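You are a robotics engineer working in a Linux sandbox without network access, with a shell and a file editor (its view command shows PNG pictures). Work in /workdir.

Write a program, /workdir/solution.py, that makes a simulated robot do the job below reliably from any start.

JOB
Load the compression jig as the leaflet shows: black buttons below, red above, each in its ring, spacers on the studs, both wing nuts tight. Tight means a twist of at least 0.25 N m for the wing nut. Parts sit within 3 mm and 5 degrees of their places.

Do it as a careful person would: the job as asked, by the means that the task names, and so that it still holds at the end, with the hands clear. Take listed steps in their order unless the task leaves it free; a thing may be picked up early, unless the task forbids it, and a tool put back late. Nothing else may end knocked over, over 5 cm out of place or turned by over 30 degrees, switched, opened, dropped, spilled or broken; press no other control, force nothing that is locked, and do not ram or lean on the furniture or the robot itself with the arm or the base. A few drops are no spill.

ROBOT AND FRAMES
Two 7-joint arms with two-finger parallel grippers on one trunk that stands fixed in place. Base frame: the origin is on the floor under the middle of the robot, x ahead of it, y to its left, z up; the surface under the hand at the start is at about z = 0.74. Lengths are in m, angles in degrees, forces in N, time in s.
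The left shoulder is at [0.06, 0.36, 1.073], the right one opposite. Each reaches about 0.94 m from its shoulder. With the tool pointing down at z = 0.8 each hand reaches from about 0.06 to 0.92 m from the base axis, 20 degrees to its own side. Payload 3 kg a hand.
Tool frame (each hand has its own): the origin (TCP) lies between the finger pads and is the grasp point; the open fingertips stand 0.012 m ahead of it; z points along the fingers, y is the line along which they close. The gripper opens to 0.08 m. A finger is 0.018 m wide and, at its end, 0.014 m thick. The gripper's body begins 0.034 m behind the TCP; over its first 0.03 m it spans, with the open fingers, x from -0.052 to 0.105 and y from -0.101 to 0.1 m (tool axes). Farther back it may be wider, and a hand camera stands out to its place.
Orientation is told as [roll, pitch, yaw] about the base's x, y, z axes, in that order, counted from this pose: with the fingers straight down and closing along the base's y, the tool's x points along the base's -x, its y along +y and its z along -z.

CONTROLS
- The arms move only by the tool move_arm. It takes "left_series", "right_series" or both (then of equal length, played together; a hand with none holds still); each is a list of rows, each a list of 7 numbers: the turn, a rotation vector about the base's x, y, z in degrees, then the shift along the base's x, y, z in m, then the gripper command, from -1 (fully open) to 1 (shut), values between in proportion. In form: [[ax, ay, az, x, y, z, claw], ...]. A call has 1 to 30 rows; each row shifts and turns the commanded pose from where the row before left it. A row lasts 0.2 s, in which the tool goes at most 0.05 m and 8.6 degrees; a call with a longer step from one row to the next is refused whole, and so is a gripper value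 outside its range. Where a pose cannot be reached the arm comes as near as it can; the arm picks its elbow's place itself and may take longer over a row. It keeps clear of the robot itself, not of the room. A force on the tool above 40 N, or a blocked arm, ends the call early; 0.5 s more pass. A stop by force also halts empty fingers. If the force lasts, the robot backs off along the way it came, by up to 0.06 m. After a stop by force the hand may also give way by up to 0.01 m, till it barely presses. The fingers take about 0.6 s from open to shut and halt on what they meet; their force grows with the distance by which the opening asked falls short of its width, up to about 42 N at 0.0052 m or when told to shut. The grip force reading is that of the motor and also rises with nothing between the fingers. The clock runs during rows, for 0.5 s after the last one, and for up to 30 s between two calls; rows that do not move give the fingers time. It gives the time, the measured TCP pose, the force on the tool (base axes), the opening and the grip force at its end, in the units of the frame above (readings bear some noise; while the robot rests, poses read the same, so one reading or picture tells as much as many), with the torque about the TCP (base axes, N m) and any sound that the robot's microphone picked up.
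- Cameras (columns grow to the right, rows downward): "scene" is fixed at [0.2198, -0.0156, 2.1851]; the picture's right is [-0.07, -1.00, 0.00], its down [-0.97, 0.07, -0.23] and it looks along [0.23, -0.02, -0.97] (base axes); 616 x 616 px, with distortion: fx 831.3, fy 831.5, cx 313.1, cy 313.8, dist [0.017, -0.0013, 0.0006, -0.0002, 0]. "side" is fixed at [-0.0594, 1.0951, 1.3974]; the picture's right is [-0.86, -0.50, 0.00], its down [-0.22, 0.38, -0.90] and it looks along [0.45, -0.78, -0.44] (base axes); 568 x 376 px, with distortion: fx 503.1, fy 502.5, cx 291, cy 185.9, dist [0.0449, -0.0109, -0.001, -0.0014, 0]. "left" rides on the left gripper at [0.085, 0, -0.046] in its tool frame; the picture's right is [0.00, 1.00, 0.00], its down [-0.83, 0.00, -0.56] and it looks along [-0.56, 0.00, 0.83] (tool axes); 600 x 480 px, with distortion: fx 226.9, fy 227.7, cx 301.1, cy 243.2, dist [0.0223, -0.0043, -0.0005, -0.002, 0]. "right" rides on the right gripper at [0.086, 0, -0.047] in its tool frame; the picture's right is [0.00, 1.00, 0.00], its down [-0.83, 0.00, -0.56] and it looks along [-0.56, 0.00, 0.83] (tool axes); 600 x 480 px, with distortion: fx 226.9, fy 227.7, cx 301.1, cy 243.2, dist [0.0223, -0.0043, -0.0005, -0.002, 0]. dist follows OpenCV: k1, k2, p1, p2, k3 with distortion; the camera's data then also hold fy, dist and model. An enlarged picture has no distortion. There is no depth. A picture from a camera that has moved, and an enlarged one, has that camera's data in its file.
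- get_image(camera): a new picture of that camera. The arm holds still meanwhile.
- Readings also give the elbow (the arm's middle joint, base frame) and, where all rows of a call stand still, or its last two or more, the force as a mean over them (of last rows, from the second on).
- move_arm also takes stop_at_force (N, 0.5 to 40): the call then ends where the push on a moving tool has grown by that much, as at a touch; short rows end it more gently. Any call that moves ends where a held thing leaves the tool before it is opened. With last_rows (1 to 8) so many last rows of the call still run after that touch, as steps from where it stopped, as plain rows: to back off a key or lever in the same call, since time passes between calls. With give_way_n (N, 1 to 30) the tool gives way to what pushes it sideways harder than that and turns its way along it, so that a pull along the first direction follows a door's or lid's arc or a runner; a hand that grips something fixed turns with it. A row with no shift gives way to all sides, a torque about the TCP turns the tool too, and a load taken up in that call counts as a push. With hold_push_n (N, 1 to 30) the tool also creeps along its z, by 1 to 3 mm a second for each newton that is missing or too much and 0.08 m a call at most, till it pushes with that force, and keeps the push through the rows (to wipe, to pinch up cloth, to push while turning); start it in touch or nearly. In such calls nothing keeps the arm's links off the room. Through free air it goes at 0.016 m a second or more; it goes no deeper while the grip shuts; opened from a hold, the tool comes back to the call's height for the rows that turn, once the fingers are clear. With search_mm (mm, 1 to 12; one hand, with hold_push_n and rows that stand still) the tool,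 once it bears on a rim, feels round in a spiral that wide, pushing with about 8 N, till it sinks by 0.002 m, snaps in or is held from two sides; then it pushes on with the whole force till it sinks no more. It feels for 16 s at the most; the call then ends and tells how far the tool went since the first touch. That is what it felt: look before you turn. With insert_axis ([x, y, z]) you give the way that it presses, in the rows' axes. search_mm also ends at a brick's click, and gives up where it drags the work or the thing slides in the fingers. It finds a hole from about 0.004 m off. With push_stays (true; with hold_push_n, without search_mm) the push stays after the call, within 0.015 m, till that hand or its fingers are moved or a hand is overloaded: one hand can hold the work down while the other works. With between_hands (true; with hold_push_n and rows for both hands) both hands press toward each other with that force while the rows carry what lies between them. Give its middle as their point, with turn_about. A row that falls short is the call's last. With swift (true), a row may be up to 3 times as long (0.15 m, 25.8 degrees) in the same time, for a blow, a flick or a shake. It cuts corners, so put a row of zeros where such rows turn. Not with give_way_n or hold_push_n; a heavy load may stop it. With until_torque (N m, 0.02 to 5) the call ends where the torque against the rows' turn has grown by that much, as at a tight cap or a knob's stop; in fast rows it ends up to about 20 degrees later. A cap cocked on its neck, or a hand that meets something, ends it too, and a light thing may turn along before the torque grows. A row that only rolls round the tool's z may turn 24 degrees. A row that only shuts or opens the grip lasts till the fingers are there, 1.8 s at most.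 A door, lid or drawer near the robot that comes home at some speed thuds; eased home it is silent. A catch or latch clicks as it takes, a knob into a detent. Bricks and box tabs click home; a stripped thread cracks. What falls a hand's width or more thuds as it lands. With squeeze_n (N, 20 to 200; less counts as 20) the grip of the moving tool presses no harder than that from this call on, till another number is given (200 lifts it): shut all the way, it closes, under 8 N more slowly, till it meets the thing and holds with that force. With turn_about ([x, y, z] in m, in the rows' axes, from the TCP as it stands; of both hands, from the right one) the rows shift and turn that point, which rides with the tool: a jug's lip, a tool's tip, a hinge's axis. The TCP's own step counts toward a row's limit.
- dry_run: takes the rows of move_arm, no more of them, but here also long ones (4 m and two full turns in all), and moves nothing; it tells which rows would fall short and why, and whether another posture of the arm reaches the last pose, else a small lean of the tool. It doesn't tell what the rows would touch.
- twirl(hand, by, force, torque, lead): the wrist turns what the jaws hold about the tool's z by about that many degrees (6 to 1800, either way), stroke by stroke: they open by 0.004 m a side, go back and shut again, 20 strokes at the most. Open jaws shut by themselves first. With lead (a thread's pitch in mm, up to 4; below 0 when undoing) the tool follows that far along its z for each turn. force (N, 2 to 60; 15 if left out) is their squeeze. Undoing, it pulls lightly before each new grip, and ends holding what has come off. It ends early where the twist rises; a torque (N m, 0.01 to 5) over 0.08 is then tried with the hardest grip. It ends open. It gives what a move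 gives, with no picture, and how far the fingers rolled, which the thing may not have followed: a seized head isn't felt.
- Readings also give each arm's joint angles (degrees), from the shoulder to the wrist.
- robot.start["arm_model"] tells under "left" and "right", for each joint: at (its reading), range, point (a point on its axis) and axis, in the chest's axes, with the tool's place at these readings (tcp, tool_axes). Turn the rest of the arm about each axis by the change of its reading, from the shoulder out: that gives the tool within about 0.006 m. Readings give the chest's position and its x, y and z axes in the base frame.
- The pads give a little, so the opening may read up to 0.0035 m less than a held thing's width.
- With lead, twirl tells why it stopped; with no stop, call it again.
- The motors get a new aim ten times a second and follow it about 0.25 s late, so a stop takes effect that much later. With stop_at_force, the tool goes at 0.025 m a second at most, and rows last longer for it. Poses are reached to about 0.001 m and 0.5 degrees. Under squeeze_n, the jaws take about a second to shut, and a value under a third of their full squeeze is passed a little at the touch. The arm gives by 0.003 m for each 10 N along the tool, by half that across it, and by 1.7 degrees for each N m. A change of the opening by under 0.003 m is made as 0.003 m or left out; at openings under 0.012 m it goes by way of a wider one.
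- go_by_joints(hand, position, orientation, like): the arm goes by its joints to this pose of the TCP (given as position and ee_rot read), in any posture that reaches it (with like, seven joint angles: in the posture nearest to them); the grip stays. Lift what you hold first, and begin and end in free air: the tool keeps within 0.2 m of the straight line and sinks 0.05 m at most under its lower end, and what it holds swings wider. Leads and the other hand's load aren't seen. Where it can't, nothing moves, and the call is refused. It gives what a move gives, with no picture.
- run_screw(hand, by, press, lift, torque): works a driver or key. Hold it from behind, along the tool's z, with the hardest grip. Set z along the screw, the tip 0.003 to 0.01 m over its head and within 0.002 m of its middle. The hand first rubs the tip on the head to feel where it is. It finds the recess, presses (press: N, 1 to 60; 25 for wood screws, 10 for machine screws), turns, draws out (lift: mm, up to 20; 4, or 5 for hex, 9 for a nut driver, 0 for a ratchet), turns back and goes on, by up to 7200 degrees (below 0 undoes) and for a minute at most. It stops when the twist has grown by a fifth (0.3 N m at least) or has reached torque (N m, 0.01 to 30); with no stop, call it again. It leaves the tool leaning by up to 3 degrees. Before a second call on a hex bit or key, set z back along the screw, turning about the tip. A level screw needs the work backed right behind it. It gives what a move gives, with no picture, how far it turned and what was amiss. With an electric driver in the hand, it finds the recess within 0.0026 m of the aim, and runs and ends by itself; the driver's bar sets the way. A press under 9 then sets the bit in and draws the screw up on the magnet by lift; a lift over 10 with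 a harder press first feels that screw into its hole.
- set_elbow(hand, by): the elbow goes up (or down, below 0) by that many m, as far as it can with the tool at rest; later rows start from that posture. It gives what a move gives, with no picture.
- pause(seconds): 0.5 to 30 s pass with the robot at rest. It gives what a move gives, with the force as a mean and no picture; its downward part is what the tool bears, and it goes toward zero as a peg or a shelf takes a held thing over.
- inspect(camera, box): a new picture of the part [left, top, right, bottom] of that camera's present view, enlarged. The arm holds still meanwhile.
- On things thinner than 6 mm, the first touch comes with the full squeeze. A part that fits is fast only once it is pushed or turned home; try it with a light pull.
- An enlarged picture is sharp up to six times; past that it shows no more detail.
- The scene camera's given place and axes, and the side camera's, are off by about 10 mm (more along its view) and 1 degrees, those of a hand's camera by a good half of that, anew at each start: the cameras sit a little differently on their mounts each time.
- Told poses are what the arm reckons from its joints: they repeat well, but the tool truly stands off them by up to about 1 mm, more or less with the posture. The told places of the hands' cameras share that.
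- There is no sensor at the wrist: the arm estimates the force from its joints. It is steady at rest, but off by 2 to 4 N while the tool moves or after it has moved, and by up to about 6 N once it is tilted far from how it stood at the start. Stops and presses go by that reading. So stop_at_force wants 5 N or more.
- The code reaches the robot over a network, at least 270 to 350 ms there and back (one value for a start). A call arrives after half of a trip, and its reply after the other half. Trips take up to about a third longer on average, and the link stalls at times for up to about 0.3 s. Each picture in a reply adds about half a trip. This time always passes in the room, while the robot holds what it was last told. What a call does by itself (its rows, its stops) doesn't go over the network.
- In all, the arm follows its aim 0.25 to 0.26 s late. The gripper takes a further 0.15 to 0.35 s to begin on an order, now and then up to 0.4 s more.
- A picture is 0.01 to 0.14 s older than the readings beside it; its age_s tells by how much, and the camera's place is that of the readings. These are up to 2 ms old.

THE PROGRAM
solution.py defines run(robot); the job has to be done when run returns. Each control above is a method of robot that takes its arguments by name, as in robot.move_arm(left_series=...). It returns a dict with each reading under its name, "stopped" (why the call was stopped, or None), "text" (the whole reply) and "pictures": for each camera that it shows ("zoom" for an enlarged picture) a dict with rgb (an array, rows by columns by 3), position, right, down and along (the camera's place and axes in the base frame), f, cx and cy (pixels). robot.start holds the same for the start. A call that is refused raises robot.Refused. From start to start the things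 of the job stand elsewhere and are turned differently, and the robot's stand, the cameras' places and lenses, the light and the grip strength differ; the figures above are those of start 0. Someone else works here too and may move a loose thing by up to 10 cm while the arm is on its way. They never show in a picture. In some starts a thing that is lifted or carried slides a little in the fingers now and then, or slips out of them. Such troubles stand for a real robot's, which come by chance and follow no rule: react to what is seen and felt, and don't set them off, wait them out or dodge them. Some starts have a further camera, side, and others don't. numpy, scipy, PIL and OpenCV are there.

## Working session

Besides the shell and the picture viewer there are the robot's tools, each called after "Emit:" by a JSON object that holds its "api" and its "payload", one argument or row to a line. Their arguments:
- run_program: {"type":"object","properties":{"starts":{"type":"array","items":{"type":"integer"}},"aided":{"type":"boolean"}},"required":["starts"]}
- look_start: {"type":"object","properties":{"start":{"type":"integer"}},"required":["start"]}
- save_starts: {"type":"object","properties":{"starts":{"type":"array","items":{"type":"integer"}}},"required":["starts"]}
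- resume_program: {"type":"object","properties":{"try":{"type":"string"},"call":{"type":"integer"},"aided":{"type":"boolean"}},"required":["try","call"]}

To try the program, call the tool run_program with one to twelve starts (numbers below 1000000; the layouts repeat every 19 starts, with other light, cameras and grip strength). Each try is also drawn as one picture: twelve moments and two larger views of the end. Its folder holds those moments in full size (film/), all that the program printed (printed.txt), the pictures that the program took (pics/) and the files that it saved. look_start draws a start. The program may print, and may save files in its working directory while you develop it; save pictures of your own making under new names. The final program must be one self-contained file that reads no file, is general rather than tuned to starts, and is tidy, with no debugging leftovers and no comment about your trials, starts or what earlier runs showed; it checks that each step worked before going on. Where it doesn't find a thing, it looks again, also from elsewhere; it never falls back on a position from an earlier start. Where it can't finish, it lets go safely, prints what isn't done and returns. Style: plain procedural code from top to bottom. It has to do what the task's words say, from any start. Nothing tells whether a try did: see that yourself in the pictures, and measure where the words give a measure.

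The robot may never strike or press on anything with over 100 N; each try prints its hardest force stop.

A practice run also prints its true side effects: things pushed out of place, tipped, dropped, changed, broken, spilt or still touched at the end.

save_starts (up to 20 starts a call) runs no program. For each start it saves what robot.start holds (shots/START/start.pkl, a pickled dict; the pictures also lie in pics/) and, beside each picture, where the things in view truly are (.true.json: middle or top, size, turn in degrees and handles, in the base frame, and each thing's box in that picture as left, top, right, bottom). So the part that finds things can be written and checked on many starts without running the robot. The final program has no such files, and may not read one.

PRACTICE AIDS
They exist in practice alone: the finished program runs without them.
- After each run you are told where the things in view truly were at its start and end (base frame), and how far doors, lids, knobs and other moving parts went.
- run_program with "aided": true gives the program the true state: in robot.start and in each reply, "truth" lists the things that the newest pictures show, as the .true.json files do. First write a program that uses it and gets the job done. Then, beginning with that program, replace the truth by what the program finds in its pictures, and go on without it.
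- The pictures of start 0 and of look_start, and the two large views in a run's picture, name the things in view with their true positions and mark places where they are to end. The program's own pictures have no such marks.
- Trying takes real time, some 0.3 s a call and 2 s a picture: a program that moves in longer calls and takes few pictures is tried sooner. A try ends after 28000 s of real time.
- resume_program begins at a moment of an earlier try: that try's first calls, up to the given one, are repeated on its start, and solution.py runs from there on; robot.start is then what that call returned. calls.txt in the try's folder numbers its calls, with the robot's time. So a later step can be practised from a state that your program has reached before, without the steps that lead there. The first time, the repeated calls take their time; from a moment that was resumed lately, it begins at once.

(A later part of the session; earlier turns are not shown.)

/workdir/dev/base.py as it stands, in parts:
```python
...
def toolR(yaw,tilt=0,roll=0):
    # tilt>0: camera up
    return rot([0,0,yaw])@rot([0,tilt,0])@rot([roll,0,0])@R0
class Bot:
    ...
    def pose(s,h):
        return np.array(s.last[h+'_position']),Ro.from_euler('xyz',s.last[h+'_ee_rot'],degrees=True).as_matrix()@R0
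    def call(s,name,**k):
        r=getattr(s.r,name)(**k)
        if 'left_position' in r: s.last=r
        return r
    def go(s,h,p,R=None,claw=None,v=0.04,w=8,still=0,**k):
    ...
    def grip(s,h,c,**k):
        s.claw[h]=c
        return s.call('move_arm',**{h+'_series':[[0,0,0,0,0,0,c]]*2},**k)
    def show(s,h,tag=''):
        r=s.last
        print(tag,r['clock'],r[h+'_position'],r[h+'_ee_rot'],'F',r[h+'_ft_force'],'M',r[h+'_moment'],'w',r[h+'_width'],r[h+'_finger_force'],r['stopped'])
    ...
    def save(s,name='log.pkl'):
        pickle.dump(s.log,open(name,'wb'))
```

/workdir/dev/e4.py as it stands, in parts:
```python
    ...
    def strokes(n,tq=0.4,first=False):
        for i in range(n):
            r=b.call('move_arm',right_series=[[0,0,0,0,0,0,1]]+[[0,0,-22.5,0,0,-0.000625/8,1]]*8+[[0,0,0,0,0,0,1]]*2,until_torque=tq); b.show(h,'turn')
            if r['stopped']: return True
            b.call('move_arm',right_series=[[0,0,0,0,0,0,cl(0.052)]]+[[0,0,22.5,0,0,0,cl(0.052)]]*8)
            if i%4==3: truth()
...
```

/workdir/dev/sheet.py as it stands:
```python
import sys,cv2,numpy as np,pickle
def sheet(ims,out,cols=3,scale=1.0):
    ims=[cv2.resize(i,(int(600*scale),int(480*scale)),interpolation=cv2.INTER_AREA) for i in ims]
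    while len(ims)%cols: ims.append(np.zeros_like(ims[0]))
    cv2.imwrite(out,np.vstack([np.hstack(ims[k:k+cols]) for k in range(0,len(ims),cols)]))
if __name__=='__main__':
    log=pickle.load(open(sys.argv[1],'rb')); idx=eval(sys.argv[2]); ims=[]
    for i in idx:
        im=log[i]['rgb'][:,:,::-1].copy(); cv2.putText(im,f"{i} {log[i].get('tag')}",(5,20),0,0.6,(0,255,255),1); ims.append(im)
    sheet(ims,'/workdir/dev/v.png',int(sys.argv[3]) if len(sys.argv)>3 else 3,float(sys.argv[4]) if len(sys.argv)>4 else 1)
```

```bash
cd /workdir; python3 - <<'E'
import pickle
l=pickle.load(open('runs/010_start0/log.pkl','rb')); print(len(l))
E
python3 dev/sheet.py runs/010_start0/log.pkl "[0,1,2,3,4]" 3 1; tail -n +81 dev/overview.txt | grep -E "==|compress|middle" | cut -c1-150
```

```text
5
== start 5 ['scene', 'right', 'left', 'side'] L [0.5854, 0.3201, 1.0879] [0.0, 0.0, 0.0] R [0.671, -0.1604, 1.0192] [0.0, 0.0, 0.0] chest [0.0001, 0.0
    compression jig [0.567, 0.012, 0.776] [0.18, 0.07, 0.073] -85.0 0 [0.74, 0.813]
    middle plate [0.708, 0.232, 0.758] [0.166, 0.048, 0.008] -105.0 0 [0.754, 0.762]
== start 6 ['scene', 'right', 'left', 'side'] L [0.5795, 0.2306, 1.0462] [0.0, 0.0, 0.0] R [0.4822, -0.3014, 1.0392] [0.1, -0.1, -0.1] chest [-0.0001,
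    compression jig [0.547, -0.058, 0.776] [0.18, 0.07, 0.073] -77.0 0 [0.74, 0.813]
    middle plate [0.552, 0.173, 0.758] [0.166, 0.048, 0.008] -91.0 0 [0.754, 0.762]
== start 7 ['scene', 'right', 'left', 'side'] L [0.6662, 0.1736, 1.097] [0.0, 0.0, 0.0] R [0.4437, -0.2821, 1.0195] [0.0, 0.0, 0.0] chest [-0.0, -0.0,
    compression jig [0.659, -0.129, 0.776] [0.18, 0.07, 0.073] -136.0 0 [0.74, 0.813]
    middle plate [0.715, 0.128, 0.758] [0.166, 0.048, 0.008] -89.0 0 [0.754, 0.762]
== start 8 ['scene', 'right', 'left', 'side'] L [0.5305, 0.3448, 1.0344] [0.0, 0.0, 0.0] R [0.5824, -0.1441, 1.0911] [-0.1, 0.2, -0.1] chest [0.0, -0.
    compression jig [0.686, 0.068, 0.776] [0.18, 0.07, 0.073] -61.0 0 [0.74, 0.813]
    middle plate [0.613, 0.265, 0.758] [0.166, 0.048, 0.008] -90.0 0 [0.754, 0.762]
== start 9 ['scene', 'right', 'left', 'side'] L [0.5433, 0.2217, 1.0801] [-0.1, 0.1, 0.0] R [0.5631, -0.2623, 1.0896] [0.0, 0.0, 0.0] chest [-0.0001, 
    compression jig [0.448, -0.281, 0.776] [0.18, 0.07, 0.073] -29.0 0 [0.74, 0.813]
    middle plate [0.529, 0.157, 0.758] [0.166, 0.048, 0.008] -97.0 0 [0.754, 0.762]
== start 10 ['scene', 'right', 'left', 'side'] L [0.4628, 0.2721, 1.0284] [0.0, 0.0, 0.0] R [0.5496, -0.2146, 1.0707] [0.0, 0.0, 0.0] chest [-0.0, -0.
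    compression jig [0.531, 0.015, 0.776] [0.18, 0.07, 0.073] 8.0 0 [0.74, 0.813]
    middle plate [0.543, 0.189, 0.758] [0.166, 0.048, 0.008] -81.0 0 [0.754, 0.762]
== start 11 ['scene', 'right', 'left', 'side'] L [0.5402, 0.1406, 1.0167] [0.0, 0.0, 0.1] R [0.5734, -0.3539, 1.0795] [0.0, -0.1, 0.0] chest [-0.0001,
    compression jig [0.543, -0.199, 0.776] [0.18, 0.07, 0.073] 57.0 0 [0.74, 0.813]
    middle plate [0.623, 0.088, 0.758] [0.166, 0.048, 0.008] -71.0 0 [0.754, 0.762]
== start 12 ['scene', 'right', 'left', 'side'] L [0.655, 0.1434, 1.0921] [0.0, 0.0, 0.0] R [0.4576, -0.2623, 1.0276] [0.0, 0.1, -0.3] chest [0.0003, 0
    compression jig [0.553, -0.128, 0.776] [0.18, 0.07, 0.073] 41.0 0 [0.74, 0.813]
    middle plate [0.661, 0.116, 0.758] [0.166, 0.048, 0.008] -81.0 0 [0.754, 0.762]
== start 13 ['scene', 'right', 'left', 'side'] L [0.543, 0.3225, 1.0985] [0.0, 0.0, 0.0] R [0.5253, -0.117, 1.0432] [0.0, 0.0, 0.0] chest [0.0001, 0.0
    compression jig [0.4, 0.094, 0.776] [0.18, 0.07, 0.073] 165.0 0 [0.74, 0.813]
    middle plate [0.565, 0.242, 0.758] [0.166, 0.048, 0.008] -71.0 0 [0.754, 0.762]
== start 14 ['scene', 'right', 'left', 'side'] L [0.518, 0.1947, 1.0688] [-0.1, 0.1, 0.0] R [0.4967, -0.2167, 1.0274] [0.0, 0.0, 0.0] chest [0.0001, 0
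    compression jig [0.609, -0.181, 0.776] [0.18, 0.07, 0.073] -178.0 0 [0.74, 0.813]
    middle plate [0.652, 0.136, 0.758] [0.166, 0.048, 0.008] -92.0 0 [0.754, 0.762]
== start 15 ['scene', 'right', 'left', 'side'] L [0.4758, 0.272, 1.0923] [0.0, 0.0, 0.0] R [0.548, -0.1741, 1.0044] [0.0, -0.1, 0.1] chest [-0.0001, 0
    compression jig [0.718, 0.0, 0.776] [0.18, 0.07, 0.073] -90.0 0 [0.74, 0.813]
    middle plate [0.772, 0.23, 0.758] [0.166, 0.048, 0.008] -66.0 0 [0.754, 0.762]
== start 16 ['scene', 'right', 'left', 'side'] L [0.6028, 0.1435, 1.0062] [0.0, 0.0, 0.0] R [0.5179, -0.4287, 1.0416] [0.0, 0.0, 0.0] chest [0.0, 0.0,
    compression jig [0.639, -0.189, 0.776] [0.18, 0.07, 0.073] -79.0 0 [0.74, 0.813]
    middle plate [0.583, 0.096, 0.758] [0.166, 0.048, 0.008] -96.0 0 [0.754, 0.762]
== start 17 ['scene', 'right', 'left', 'side'] L [0.6498, 0.1568, 1.0807] [0.0, 0.0, 0.0] R [0.4622, -0.238, 1.0394] [0.0, 0.0, 0.0] chest [0.0, 0.0, 
    compression jig [0.622, -0.069, 0.776] [0.18, 0.07, 0.073] -23.0 0 [0.74, 0.813]
    middle plate [0.706, 0.17, 0.758] [0.166, 0.048, 0.008] -80.0 0 [0.754, 0.762]
== start 18 ['scene', 'right', 'left', 'side'] L [0.5224, 0.2986, 1.0923] [0.0, 0.0, 0.0] R [0.5578, -0.2321, 1.0979] [0.0, 0.0, -0.1] chest [0.0001, 
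    compression jig [0.552, 0.004, 0.776] [0.18, 0.07, 0.073] -14.0 0 [0.74, 0.813]
    middle plate [0.552, 0.278, 0.758] [0.166, 0.048, 0.008] -89.0 0 [0.754, 0.762]
```

View /workdir/dev/v.png

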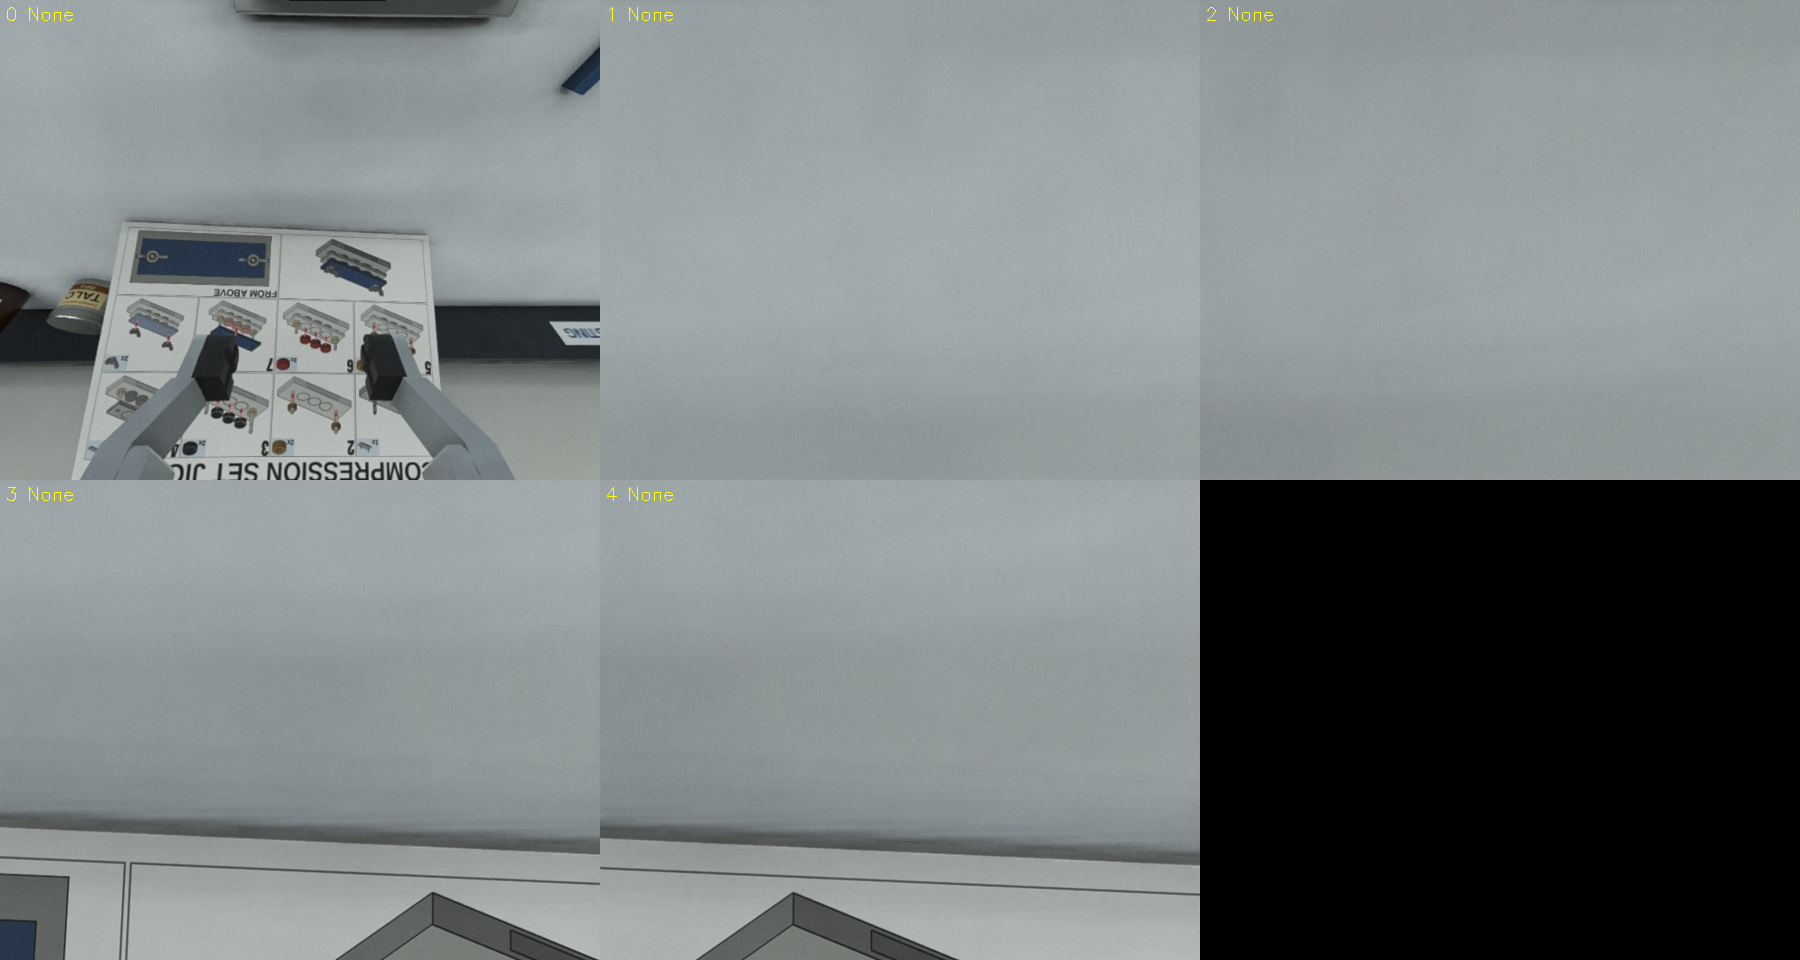

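```bash
cd /workdir; ls start0 start0/pics runs/010_start0 runs/010_start0/*/ | head -70; cat start0/pics/000_side.json; tail -n 30 runs/010_start0/printed.txt | cut -c1-300 | tail -n 5; python3 - <<'E'
import cv2
ims=[cv2.imread(f'/workdir/start0/pics/000_{c}.png') for c in ['side','right']]
cv2.imwrite('/workdir/dev/v.png',cv2.resize(ims[0],None,fx=3,fy=3,interpolation=cv2.INTER_CUBIC))
E
```

```text
runs/010_start0:
calls.txt
film
film.png
log.pkl
pics
printed.txt
solution.py

runs/010_start0/film/:
00_262s.png
01_276s.png
02_311s.png
03_329s.png
04_349s.png
05_387s.png
06_409s.png
07_455s.png
08_481s.png
09_508s.png
10_563s.png
11_565s.png

runs/010_start0/pics/:
245_side.json
245_side.png
247_side.json
247_side.png
251_side.json
251_side.png
258_side.json
258_side.png
262_side.json
262_side.png
266_side.json
266_side.png
270_side.json
270_side.png
280_side.json
280_side.png
284_side.json
284_side.png
288_side.json
288_side.png
293_side.json
293_side.png
297_side.json
297_side.png
301_side.json
301_side.png
303_side.json
303_side.png
307_right.json
307_right.png
308_zoom.json
308_zoom.png
310_zoom.json
310_zoom.png
311_zoom.json
311_zoom.png
312_zoom.json
312_zoom.png

start0:
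pics

start0/pics:
000_left.json
000_left.png
000_right.json
{"position": [-0.0594, 1.0951, 1.3974], "right": [-0.8648, -0.5022, 0.0], "down": [-0.2195, 0.3781, -0.8994], "along": [0.4516, -0.7778, -0.4372], "f": 503.1, "cx": 291.0, "cy": 185.9, "fy": 502.5, "dist": [0.0449, -0.0109, -0.001, -0.0014, 0], "model": "radial", "age_s": 0.058}15 -87.5 Mz 0.27 [-5.3, 1.3, 1.2] 0.0168 None None
16 -102.8 Mz 0.05 [-1.3, -3.0, -4.3] 0.0169 None None
17 -117.5 Mz 0.17 [-6.3, -3.3, -1.0] 0.017 None None
       [('com', [0.568, -0.001, 0.776], -91.0, 0), ('mid', 0.774, -92.0, 1), ('top', 0.795, -92.0, 0), ('win', 0.809, -83.0, 0), ('win', 0.809, -161.0, 0)]
       [('com', [0.568, -0.001, 0.776], -91.0, 0), ('mid', 0.774, -92.0, 0), ('top', 0.794, -92.0, 0), ('win', 0.809, -84.0, 0), ('win', 0.809, -161.0, 0)]
```

View /workdir/dev/v.png

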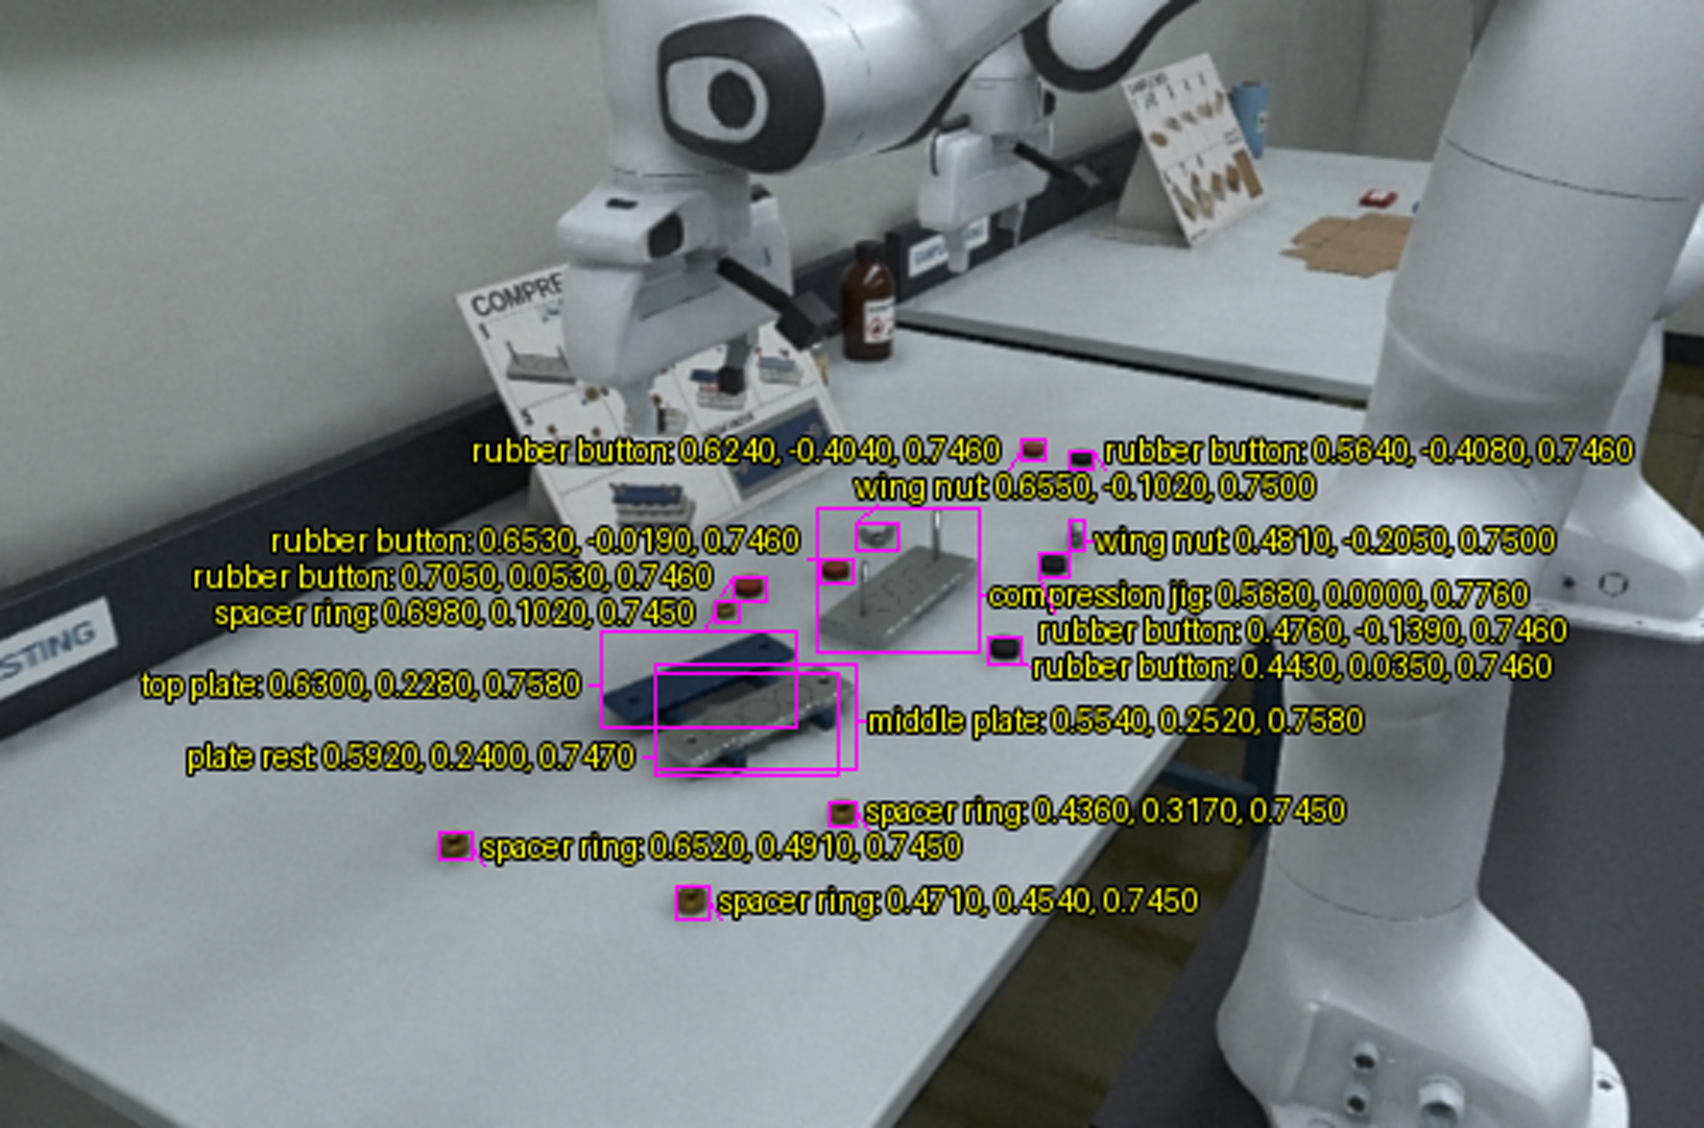

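```bash
cd /workdir; tail -n 22 runs/010_start0/calls.txt | cut -c1-150; cat > dev/e6.py <<'E'
def run(robot):
    b=Bot(robot); T=0.74
    b.call('pause',seconds=0.5)
    def cl(w): return 1-w/0.04
    def truth(cam='side'):
        r=b.call('get_image',camera=cam)
        t=r['truth']
        print('      ',[(t['name'][:3],t['centre'][2] if t['name'][0]!='c' else t['centre'],t['yaw'],t['tilt']) for t in r['truth'] if t['name'] in('wing nut','top plate','compression jig','middle plate')])
        return sorted([x for x in t if x['name']=='wing nut'],key=lambda x:x['centre'][1])
    h='right'; b.claw[h]=cl(0.052); b.show(h)
    cur=[b.last[h+'_ee_rot'][2]]
    def turn_to(p,y):
        p0=b.pose(h)[0]; d=y-cur[0]; n=int(max(2,np.ceil(abs(d)/8 if np.linalg.norm(p-p0)>0.002 else abs(d)/22),np.linalg.norm(p-p0)/0.04))
        if np.linalg.norm(p-p0)<=0.002: p=p0
        rows=[[0,0,d/n,*map(float,(p-p0)/n),b.claw[h]]]*n
        for i in range(0,n,30): r=b.call('move_arm',right_series=rows[i:i+30])
        cur[0]=y
    b.go(h,b.pose(h)[0]+[0,0,0.06])
    for rnd,tq in enumerate([0.3,0.4,0.5,0.5,0.7,0.7,0.9,0.9,1.2]):
        for k in (1,0):
            nuts=truth(); n=nuts[k]; y=(n['yaw']-60)%180+60
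            P=np.array([*n['centre'][:2],0.87]); turn_to(P,y); b.go(h,P,toolR(y))
            b.go(h,[*P[:2],n['centre'][2]+0.0055],v=0.02,still=1)
            b.grip(h,1)
            m=int(min(180,y+70)/7.5)
            r=b.call('move_arm',right_series=[[0,0,-7.5,0,0,0,1]]*m,until_torque=tq)
            d=(y-r[h+'_ee_rot'][2])%360; cur[0]=y-d
            r2=b.call('pause',seconds=0.5)
            print(rnd,'AB'[k],'tq',tq,'from',y,'turned',round(d),'of',m*7.5,'Mz',r[h+'_moment'][2],r2[h+'_moment'][2],r[h+'_ft_force'],r[h+'_width'],r['stopped'],r.get('sound'))
            b.grip(h,cl(0.052)); b.go(h,b.pose(h)[0]+[0,0,0.055])
    truth()
    b.go(h,[0.6,-0.1,0.95],toolR(60)); b.go(h,[0.6,-0.1,0.95],toolR(0)); 
    b.go(h,[0.68,-0.05,0.95],toolR(0,-15),still=3)
    b.log.append(b.call('get_image',camera=h)['pictures'][h])
    for bx in ([303,228,403,308],[200,228,300,308],[110,280,210,360]):
        b.log.append(b.call('inspect',camera=h,box=bx)['pictures']['zoom'])
    b.save()
E
cat dev/base.py dev/e6.py > solution.py
```

```text
241 536.3 s move_arm
242 538.0 s move_arm
243 539.7 s move_arm
244 540.0 s get_image
245 541.8 s move_arm
246 543.6 s move_arm
247 545.5 s move_arm
248 546.0 s get_image
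249 547.8 s move_arm
250 549.7 s move_arm
251 551.4 s move_arm
252 551.8 s get_image
253 554.0 s move_arm
254 554.4 s get_image
255 555.9 s move_arm
256 559.8 s move_arm
257 561.8 s move_arm
258 562.2 s get_image
259 562.8 s inspect
260 563.3 s inspect
261 563.9 s inspect
262 564.4 s inspect
```

Emit:
{"api": "resume_program", "payload": {
  "try": "010_start0",
  "call": 252,
  "aided": true
}}

```text
start 0: the program ran to its end; ended at 855 s after 173 calls; force stops 0; side effects: none; picture: runs/011_start0/film.png
truly, at the start (base frame, m): compression jig middle [0.568, 0.0, 0.776], turned -90.0 degrees; spacer ring middle [0.652, 0.491, 0.745], turned -90.0 degrees; spacer ring middle [0.471, 0.454, 0.745], turned 112.0 degrees; rubber button middle [0.476, -0.139, 0.746], turned 69.0 degrees; rubber button middle [0.443, 0.035, 0.746], turned 162.0 degrees; rubber button middle [0.564, -0.408, 0.746], turned -111.0 degrees; middle plate middle [0.554, 0.252, 0.758], turned -108.0 degrees; spacer ring middle [0.436, 0.317, 0.745], turned -177.0 degrees; spacer ring middle [0.698, 0.102, 0.745], turned -150.0 degrees; rubber button middle [0.705, 0.053, 0.746], turned 174.0 degrees; rubber button middle [0.624, -0.404, 0.746], turned 157.0 degrees; rubber button middle [0.653, -0.019, 0.746], turned 79.0 degrees; top plate middle [0.63, 0.228, 0.758], turned -108.0 degrees; wing nut middle [0.481, -0.205, 0.75], turned -50.0 degrees; wing nut middle [0.655, -0.102, 0.75], turned 50.0 degrees; plate rest middle [0.592, 0.24, 0.747], turned -108.0 degrees
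truly, at the end (base frame, m): compression jig middle [0.552, 0.0, 0.776], turned -110.0 degrees; spacer ring middle [0.575, 0.063, 0.783], turned -61.0 degrees; middle plate middle [0.553, 0.0, 0.774], turned -110.0 degrees; spacer ring middle [0.575, 0.063, 0.763], turned 164.0 degrees; top plate middle [0.551, 0.001, 0.794], turned -110.0 degrees; wing nut middle [0.529, -0.063, 0.809], turned 135.0 degrees; wing nut middle [0.575, 0.063, 0.809], turned -175.0 degrees; leaflet middle [0.907, -0.086, 0.873], turned -94.0 degrees; plate rest middle [0.592, 0.24, 0.747], turned -108.0 degrees
0), ('win', 0.809, -171.0, 0)]
5 A tq 0.7 from 220.0 turned 42 of 180.0 Mz 0.31 0.25 [-2.1, 1.1, -0.7] 0.0165 stopped in row 8 (right hand): the torque grew by the amount asked; the commanded pose is now the measured one None
       [('com', [0.557, -0.001, 0.776], -102.0, 0), ('mid', 0.774, -102.0, 0), ('top', 0.794, -102.0, 0), ('win', 0.809, -152.0, 0), ('win', 0.809, -167.0, 0)]
6 B tq 0.9 from 193.0 turned 37 of 180.0 Mz 0.4 0.25 [-7.2, -5.3, 9.5] 0.0166 stopped in row 6 (right hand): the torque grew by the amount asked; the commanded pose is now the measured one None
       [('com', [0.557, 0.0, 0.776], -102.0, 0), ('mid', 0.774, -102.0, 0), ('top', 0.794, -102.0, 0), ('win', 0.809, -146.0, 0), ('win', 0.809, -169.0, 0)]
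6 A tq 0.9 from 214.0 turned 54 of 180.0 Mz 0.4 0.22 [-0.4, 1.4, 1.9] 0.0168 stopped in row 8 (right hand): the torque grew by the amount asked; the commanded pose is now the measured one None
       [('com', [0.556, 0.0, 0.776], -103.0, 0), ('mid', 0.774, -103.0, 0), ('top', 0.794, -103.0, 0), ('win', 0.809, -167.0, 0), ('win', 0.809, -168.0, 0)]
7 B tq 0.9 from 192.0 turned 43 of 180.0 Mz 0.22 0.27 [-5.3, -2.3, 11.3] 0.0166 stopped in row 7 (right hand): the torque grew by the amount asked; the commanded pose is now the measured one None
       [('com', [0.554, 0.001, 0.776], -104.0, 0), ('mid', 0.774, -104.0, 0), ('top', 0.794, -104.0, 0), ('win', 0.809, -165.0, 0), ('win', 0.809, -176.0, 0)]
7 A tq 0.9 from 195.0 turned 38 of 180.0 Mz 0.29 0.39 [0.3, -0.1, 1.2] 0.0166 stopped in row 6 (right hand): the torque grew by the amount asked; the commanded pose is now the measured one None
       [('com', [0.553, 0.0, 0.776], -106.0, 0), ('mid', 0.774, -106.0, 0), ('top', 0.794, -106.0, 0), ('win', 0.809, -172.0, 0), ('win', 0.809, -173.0, 0)]
8 B tq 1.2 from 187.0 turned 38 of 180.0 Mz 0.52 0.51 [-2.8, 0.7, 14.6] 0.0168 stopped in row 6 (right hand): the torque grew by the amount asked; the commanded pose is now the measured one None
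       [('com', [0.552, 0.001, 0.776], -106.0, 0), ('mid', 0.774, -106.0, 0), ('top', 0.794, -106.0, 0), ('win', 0.809, -167.0, 0), ('win', 0.809, -176.0, 0)]
8 A tq 1.2 from 193.0 turned 90 of 180.0 Mz 0.53 0.41 [-7.8, -0.4, 11.8] 0.0166 stopped in row 14 (right hand): the torque grew by the amount asked; the commanded pose is now the measured one None
       [('com', [0.552, 0.0, 0.776], -110.0, 0), ('mid', 0.774, -110.0, 0), ('top', 0.794, -110.0, 0), ('win', 0.809, 135.0, 0), ('win', 0.809, -175.0, 0)]
```

```bash
cd /workdir; sed 's/stopped in row/STOP/; s/(right hand): the torque grew by the amount asked; the commanded pose is now the measured one//' runs/011_start0/printed.txt; python3 dev/sheet.py runs/011_start0/log.pkl "[0,1,2,3]" 2 1.4
```

```text
 553.3 [0.5672, -0.0671, 0.814] [0.1, 0.2, -118.1] F [-7.8, -1.6, 0.0] M [0.06, -0.41, 0.0] w 0.0166 42.0 None
       [('com', [0.567, -0.001, 0.776], -92.0, 0), ('mid', 0.774, -92.0, 0), ('top', 0.794, -92.0, 0), ('win', 0.809, -86.0, 0), ('win', 0.809, -161.0, 0)]
0 B tq 0.3 from 199.0 turned 25 of 180.0 Mz 0.25 0.41 [-2.2, 0.3, 2.9] 0.0161 STOP 5  None
       [('com', [0.567, -0.001, 0.776], -91.0, 0), ('mid', 0.774, -91.0, 0), ('top', 0.794, -92.0, 0), ('win', 0.809, -72.0, 0), ('win', 0.809, -163.0, 0)]
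0 A tq 0.3 from 108.0 turned 26 of 172.5 Mz 0.21 0.11 [-0.7, 1.3, 1.6] 0.0161 STOP 5  None
       [('com', [0.566, -0.002, 0.776], -93.0, 0), ('mid', 0.774, -92.0, 0), ('top', 0.794, -93.0, 0), ('win', 0.809, -75.0, 0), ('win', 0.809, -165.0, 0)]
1 B tq 0.4 from 195.0 turned 37 of 180.0 Mz 0.29 0.24 [-3.6, 2.8, -0.6] 0.0166 STOP 6  None
       [('com', [0.565, -0.001, 0.776], -93.0, 0), ('mid', 0.774, -92.0, 0), ('top', 0.794, -93.0, 0), ('win', 0.809, -71.0, 0), ('win', 0.809, -171.0, 0)]
1 A tq 0.4 from 109.0 turned 47 of 172.5 Mz 0.26 0.22 [0.9, 1.0, -0.3] 0.0164 STOP 8  None
       [('com', [0.564, -0.002, 0.776], -94.0, 0), ('mid', 0.774, -94.0, 0), ('top', 0.794, -94.0, 0), ('win', 0.809, -91.0, 0), ('win', 0.809, -168.0, 0)]
2 B tq 0.5 from 192.0 turned 39 of 180.0 Mz 0.36 0.26 [-0.9, 1.1, 3.4] 0.0164 STOP 6  None
       [('com', [0.564, -0.001, 0.776], -94.0, 0), ('mid', 0.774, -94.0, 0), ('top', 0.794, -94.0, 0), ('win', 0.809, -73.0, 0), ('win', 0.809, -174.0, 0)]
2 A tq 0.5 from 107.0 turned 58 of 172.5 Mz 0.28 0.17 [-1.1, 0.0, 0.2] 0.0166 STOP 9  None
       [('com', [0.563, -0.002, 0.776], -96.0, 0), ('mid', 0.774, -95.0, 0), ('top', 0.794, -96.0, 0), ('win', 0.809, -103.0, 0), ('win', 0.809, -168.0, 0)]
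3 B tq 0.5 from 192.0 turned 39 of 180.0 Mz 0.27 0.23 [-4.0, -2.3, 8.5] 0.0164 STOP 6  None
       [('com', [0.562, -0.001, 0.776], -95.0, 0), ('mid', 0.774, -95.0, 0), ('top', 0.794, -96.0, 0), ('win', 0.809, -76.0, 0), ('win', 0.809, -175.0, 0)]
3 A tq 0.5 from 104.0 turned 24 of 172.5 Mz 0.17 0.33 [0.4, -0.7, 2.1] 0.016 STOP 5  None
       [('com', [0.561, -0.001, 0.776], -96.0, 0), ('mid', 0.774, -96.0, 0), ('top', 0.794, -97.0, 0), ('win', 0.809, -76.0, 0), ('win', 0.809, -167.0, 0)]
4 B tq 0.7 from 193.0 turned 40 of 180.0 Mz 0.42 0.15 [-1.7, 4.8, -0.2] 0.0166 STOP 7  None
       [('com', [0.56, -0.001, 0.776], -97.0, 0), ('mid', 0.774, -97.0, 0), ('top', 0.794, -97.0, 0), ('win', 0.809, -63.0, 0), ('win', 0.809, -174.0, 0)]
4 A tq 0.7 from 117.0 turned 109 of 180.0 Mz 0.27 0.11 [-5.8, -5.5, 13.2] 0.0164 STOP 17  None
       [('com', [0.559, -0.001, 0.776], -100.0, 0), ('mid', 0.774, -100.0, 0), ('top', 0.794, -100.0, 0), ('win', 0.809, -147.0, 0), ('win', 0.809, -167.0, 0)]
5 B tq 0.7 from 193.0 turned 38 of 180.0 Mz 0.37 0.28 [-8.4, -0.6, 11.0] 0.0168 STOP 6  None
       [('com', [0.558, 0.0, 0.776], -101.0, 0), ('mid', 0.774, -101.0, 0), ('top', 0.794, -101.0, 0), ('win', 0.809, -140.0, 0), ('win', 0.809, -171.0, 0)]
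5 A tq 0.7 from 220.0 turned 42 of 180.0 Mz 0.31 0.25 [-2.1, 1.1, -0.7] 0.0165 STOP 8  None
       [('com', [0.557, -0.001, 0.776], -102.0, 0), ('mid', 0.774, -102.0, 0), ('top', 0.794, -102.0, 0), ('win', 0.809, -152.0, 0), ('win', 0.809, -167.0, 0)]
6 B tq 0.9 from 193.0 turned 37 of 180.0 Mz 0.4 0.25 [-7.2, -5.3, 9.5] 0.0166 STOP 6  None
       [('com', [0.557, 0.0, 0.776], -102.0, 0), ('mid', 0.774, -102.0, 0), ('top', 0.794, -102.0, 0), ('win', 0.809, -146.0, 0), ('win', 0.809, -169.0, 0)]
6 A tq 0.9 from 214.0 turned 54 of 180.0 Mz 0.4 0.22 [-0.4, 1.4, 1.9] 0.0168 STOP 8  None
       [('com', [0.556, 0.0, 0.776], -103.0, 0), ('mid', 0.774, -103.0, 0), ('top', 0.794, -103.0, 0), ('win', 0.809, -167.0, 0), ('win', 0.809, -168.0, 0)]
7 B tq 0.9 from 192.0 turned 43 of 180.0 Mz 0.22 0.27 [-5.3, -2.3, 11.3] 0.0166 STOP 7  None
       [('com', [0.554, 0.001, 0.776], -104.0, 0), ('mid', 0.774, -104.0, 0), ('top', 0.794, -104.0, 0), ('win', 0.809, -165.0, 0), ('win', 0.809, -176.0, 0)]
7 A tq 0.9 from 195.0 turned 38 of 180.0 Mz 0.29 0.39 [0.3, -0.1, 1.2] 0.0166 STOP 6  None
       [('com', [0.553, 0.0, 0.776], -106.0, 0), ('mid', 0.774, -106.0, 0), ('top', 0.794, -106.0, 0), ('win', 0.809, -172.0, 0), ('win', 0.809, -173.0, 0)]
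8 B tq 1.2 from 187.0 turned 38 of 180.0 Mz 0.52 0.51 [-2.8, 0.7, 14.6] 0.0168 STOP 6  None
       [('com', [0.552, 0.001, 0.776], -106.0, 0), ('mid', 0.774, -106.0, 0), ('top', 0.794, -106.0, 0), ('win', 0.809, -167.0, 0), ('win', 0.809, -176.0, 0)]
8 A tq 1.2 from 193.0 turned 90 of 180.0 Mz 0.53 0.41 [-7.8, -0.4, 11.8] 0.0166 STOP 14  None
       [('com', [0.552, 0.0, 0.776], -110.0, 0), ('mid', 0.774, -110.0, 0), ('top', 0.794, -110.0, 0), ('win', 0.809, 135.0, 0), ('win', 0.809, -175.0, 0)]
```

View /workdir/dev/v.png

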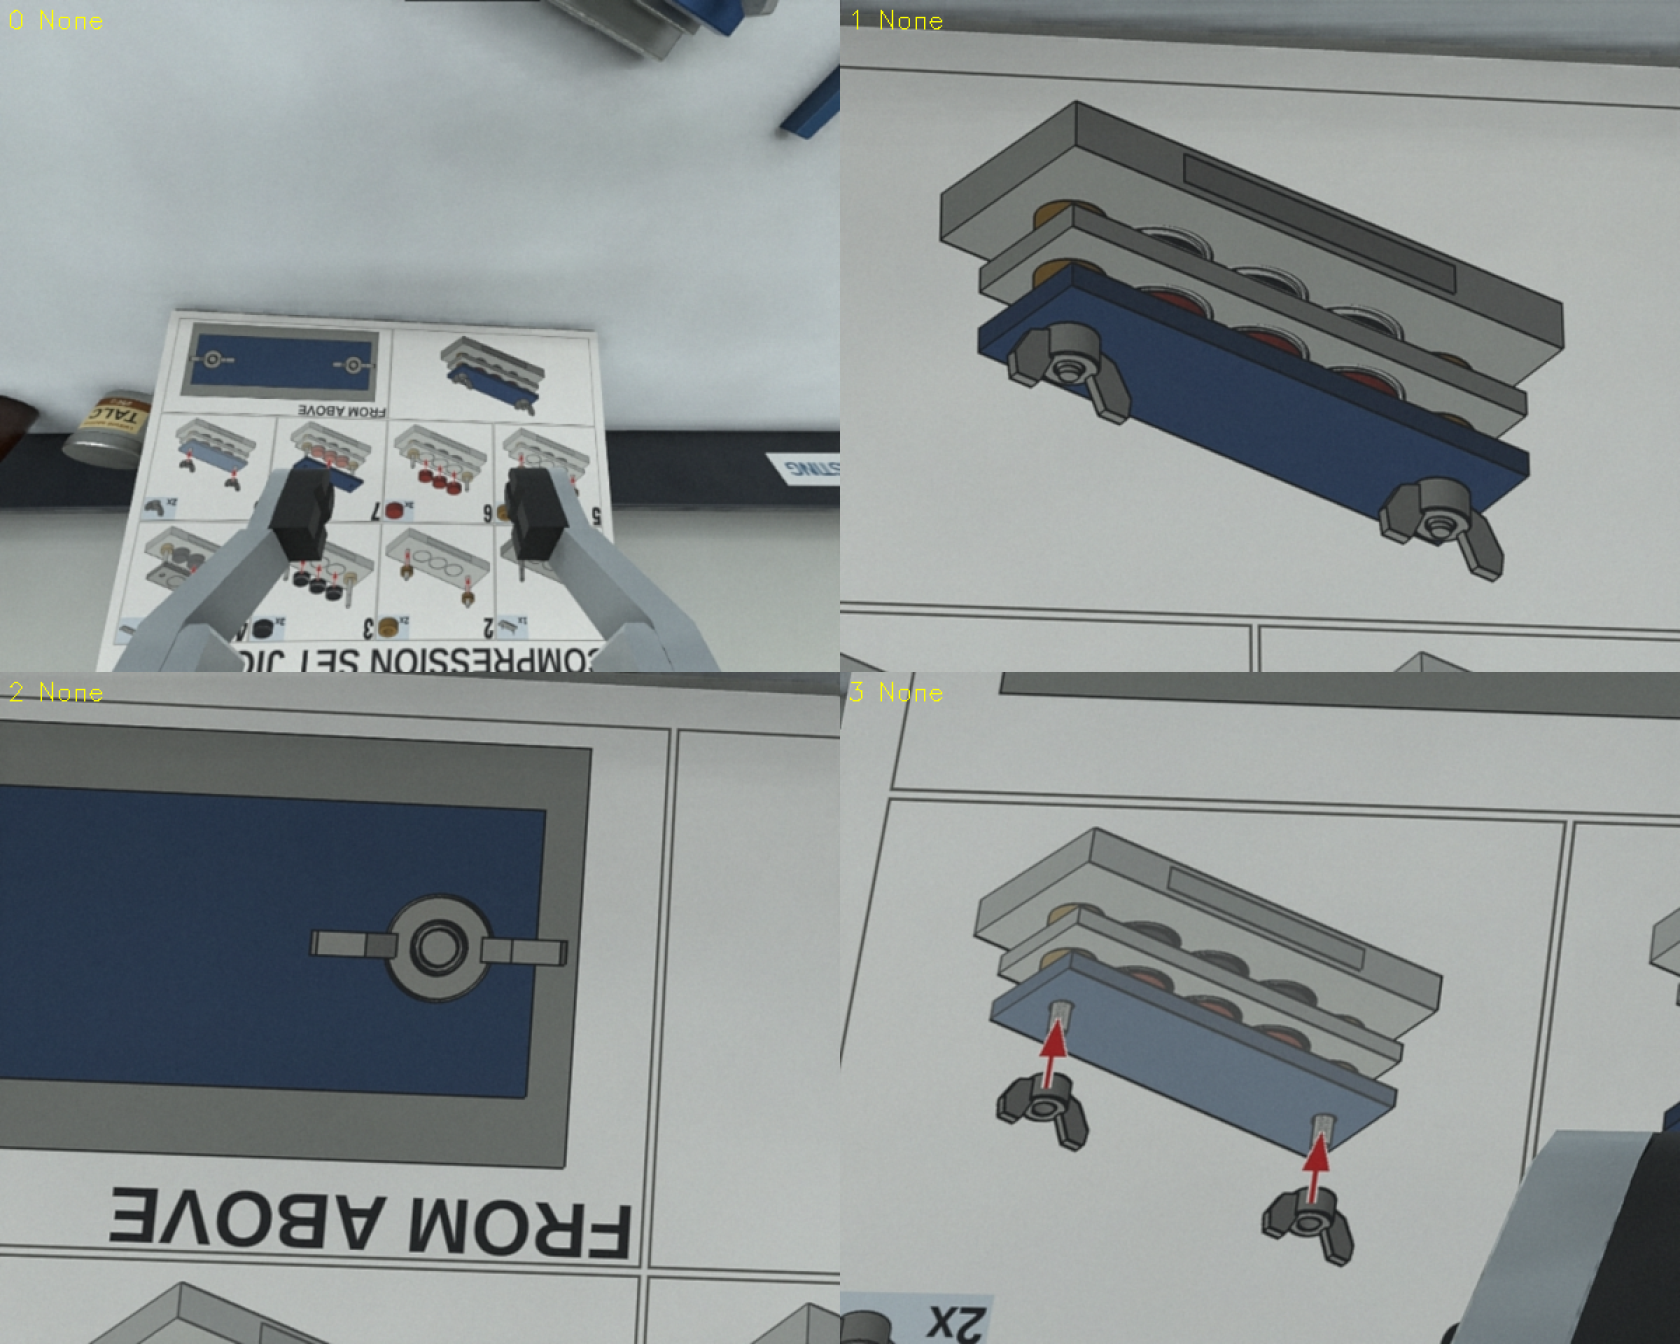

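```bash
cd /workdir
tail -n 14 runs/011_start0/calls.txt; cat > dev/e7.py <<'E'
def run(robot):
    b=Bot(robot); T=0.74
    b.call('pause',seconds=0.5)
    def cl(w): return 1-w/0.04
    def truth(cam='side'):
        r=b.call('get_image',camera=cam)
        t=r['truth']; j=[x for x in t if x['name']=='compression jig'][0]
        n=sorted([x for x in t if x['name']=='wing nut'],key=lambda x:x['centre'][1])
        print('      jig',j['centre'],j['yaw'],'rel',[((x['yaw']-j['yaw']+180)%360-180,x['centre'][2]) for x in n],[(x['centre'][2],x['tilt']) for x in t if x['name']=='top plate'])
        return n
    h='right'; b.claw[h]=cl(0.052); b.show(h)
    cur=[b.last[h+'_ee_rot'][2]]
    def turn_to(p,y):
        p0=b.pose(h)[0]; d=y-cur[0]; n=int(max(2,np.ceil(abs(d)/8 if np.linalg.norm(p-p0)>0.002 else abs(d)/22),np.linalg.norm(p-p0)/0.04))
        if np.linalg.norm(p-p0)<=0.002: p=p0
        rows=[[0,0,d/n,*map(float,(p-p0)/n),b.claw[h]]]*n
        for i in range(0,n,30): r=b.call('move_arm',right_series=rows[i:i+30])
        cur[0]=y
    truth()
    for s in (3,10,30,30):
        b.call('pause',seconds=s); print('waited',s); truth()
    for rnd,(k,tq,sg) in enumerate([(0,0.9,1),(0,1.2,1),(0,1.2,1),(1,1.2,1),(0,1.5,1),(1,1.5,1),(0,0.3,-1),(0,0.5,-1),(0,0.7,-1),(1,0.3,-1),(1,0.5,-1),(1,0.7,-1)]):
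            nuts=truth(); n=nuts[k]; y=(n['yaw']-60)%180+60 if sg>0 else (n['yaw']+30)%180-30
            P=np.array([*n['centre'][:2],0.87]); turn_to(P,y); b.go(h,P,toolR(y))
            b.go(h,[*P[:2],n['centre'][2]+0.0055],v=0.02,still=1)
            b.grip(h,1)
            m=int(min(180,y+70)/7.5) if sg>0 else 10
            r=b.call('move_arm',right_series=[[0,0,-7.5*sg,0,0,0,1]]*m,until_torque=tq)
            d=(sg*(y-r[h+'_ee_rot'][2]))%360; cur[0]=y-d*sg
            print(rnd,'AB'[k],sg,'tq',tq,'from',y,'turned',round(d),'of',m*7.5,'Mz',r[h+'_moment'][2],r[h+'_ft_force'],r[h+'_width'],str(r['stopped'])[:20],r.get('sound'))
            truth()
            b.grip(h,cl(0.052)); truth(); b.go(h,b.pose(h)[0]+[0,0,0.055]); truth(); b.call('pause',seconds=10)
    truth()
E
cat dev/base.py dev/e7.py > solution.py
```

```text
412 832.6 s move_arm
413 834.4 s move_arm
414 839.6 s move_arm
415 841.0 s pause
416 843.5 s move_arm
417 844.9 s move_arm
418 845.3 s get_image
419 847.5 s move_arm
420 850.0 s move_arm
421 852.1 s move_arm
422 852.4 s get_image
423 853.0 s inspect
424 853.6 s inspect
425 854.1 s inspect
```

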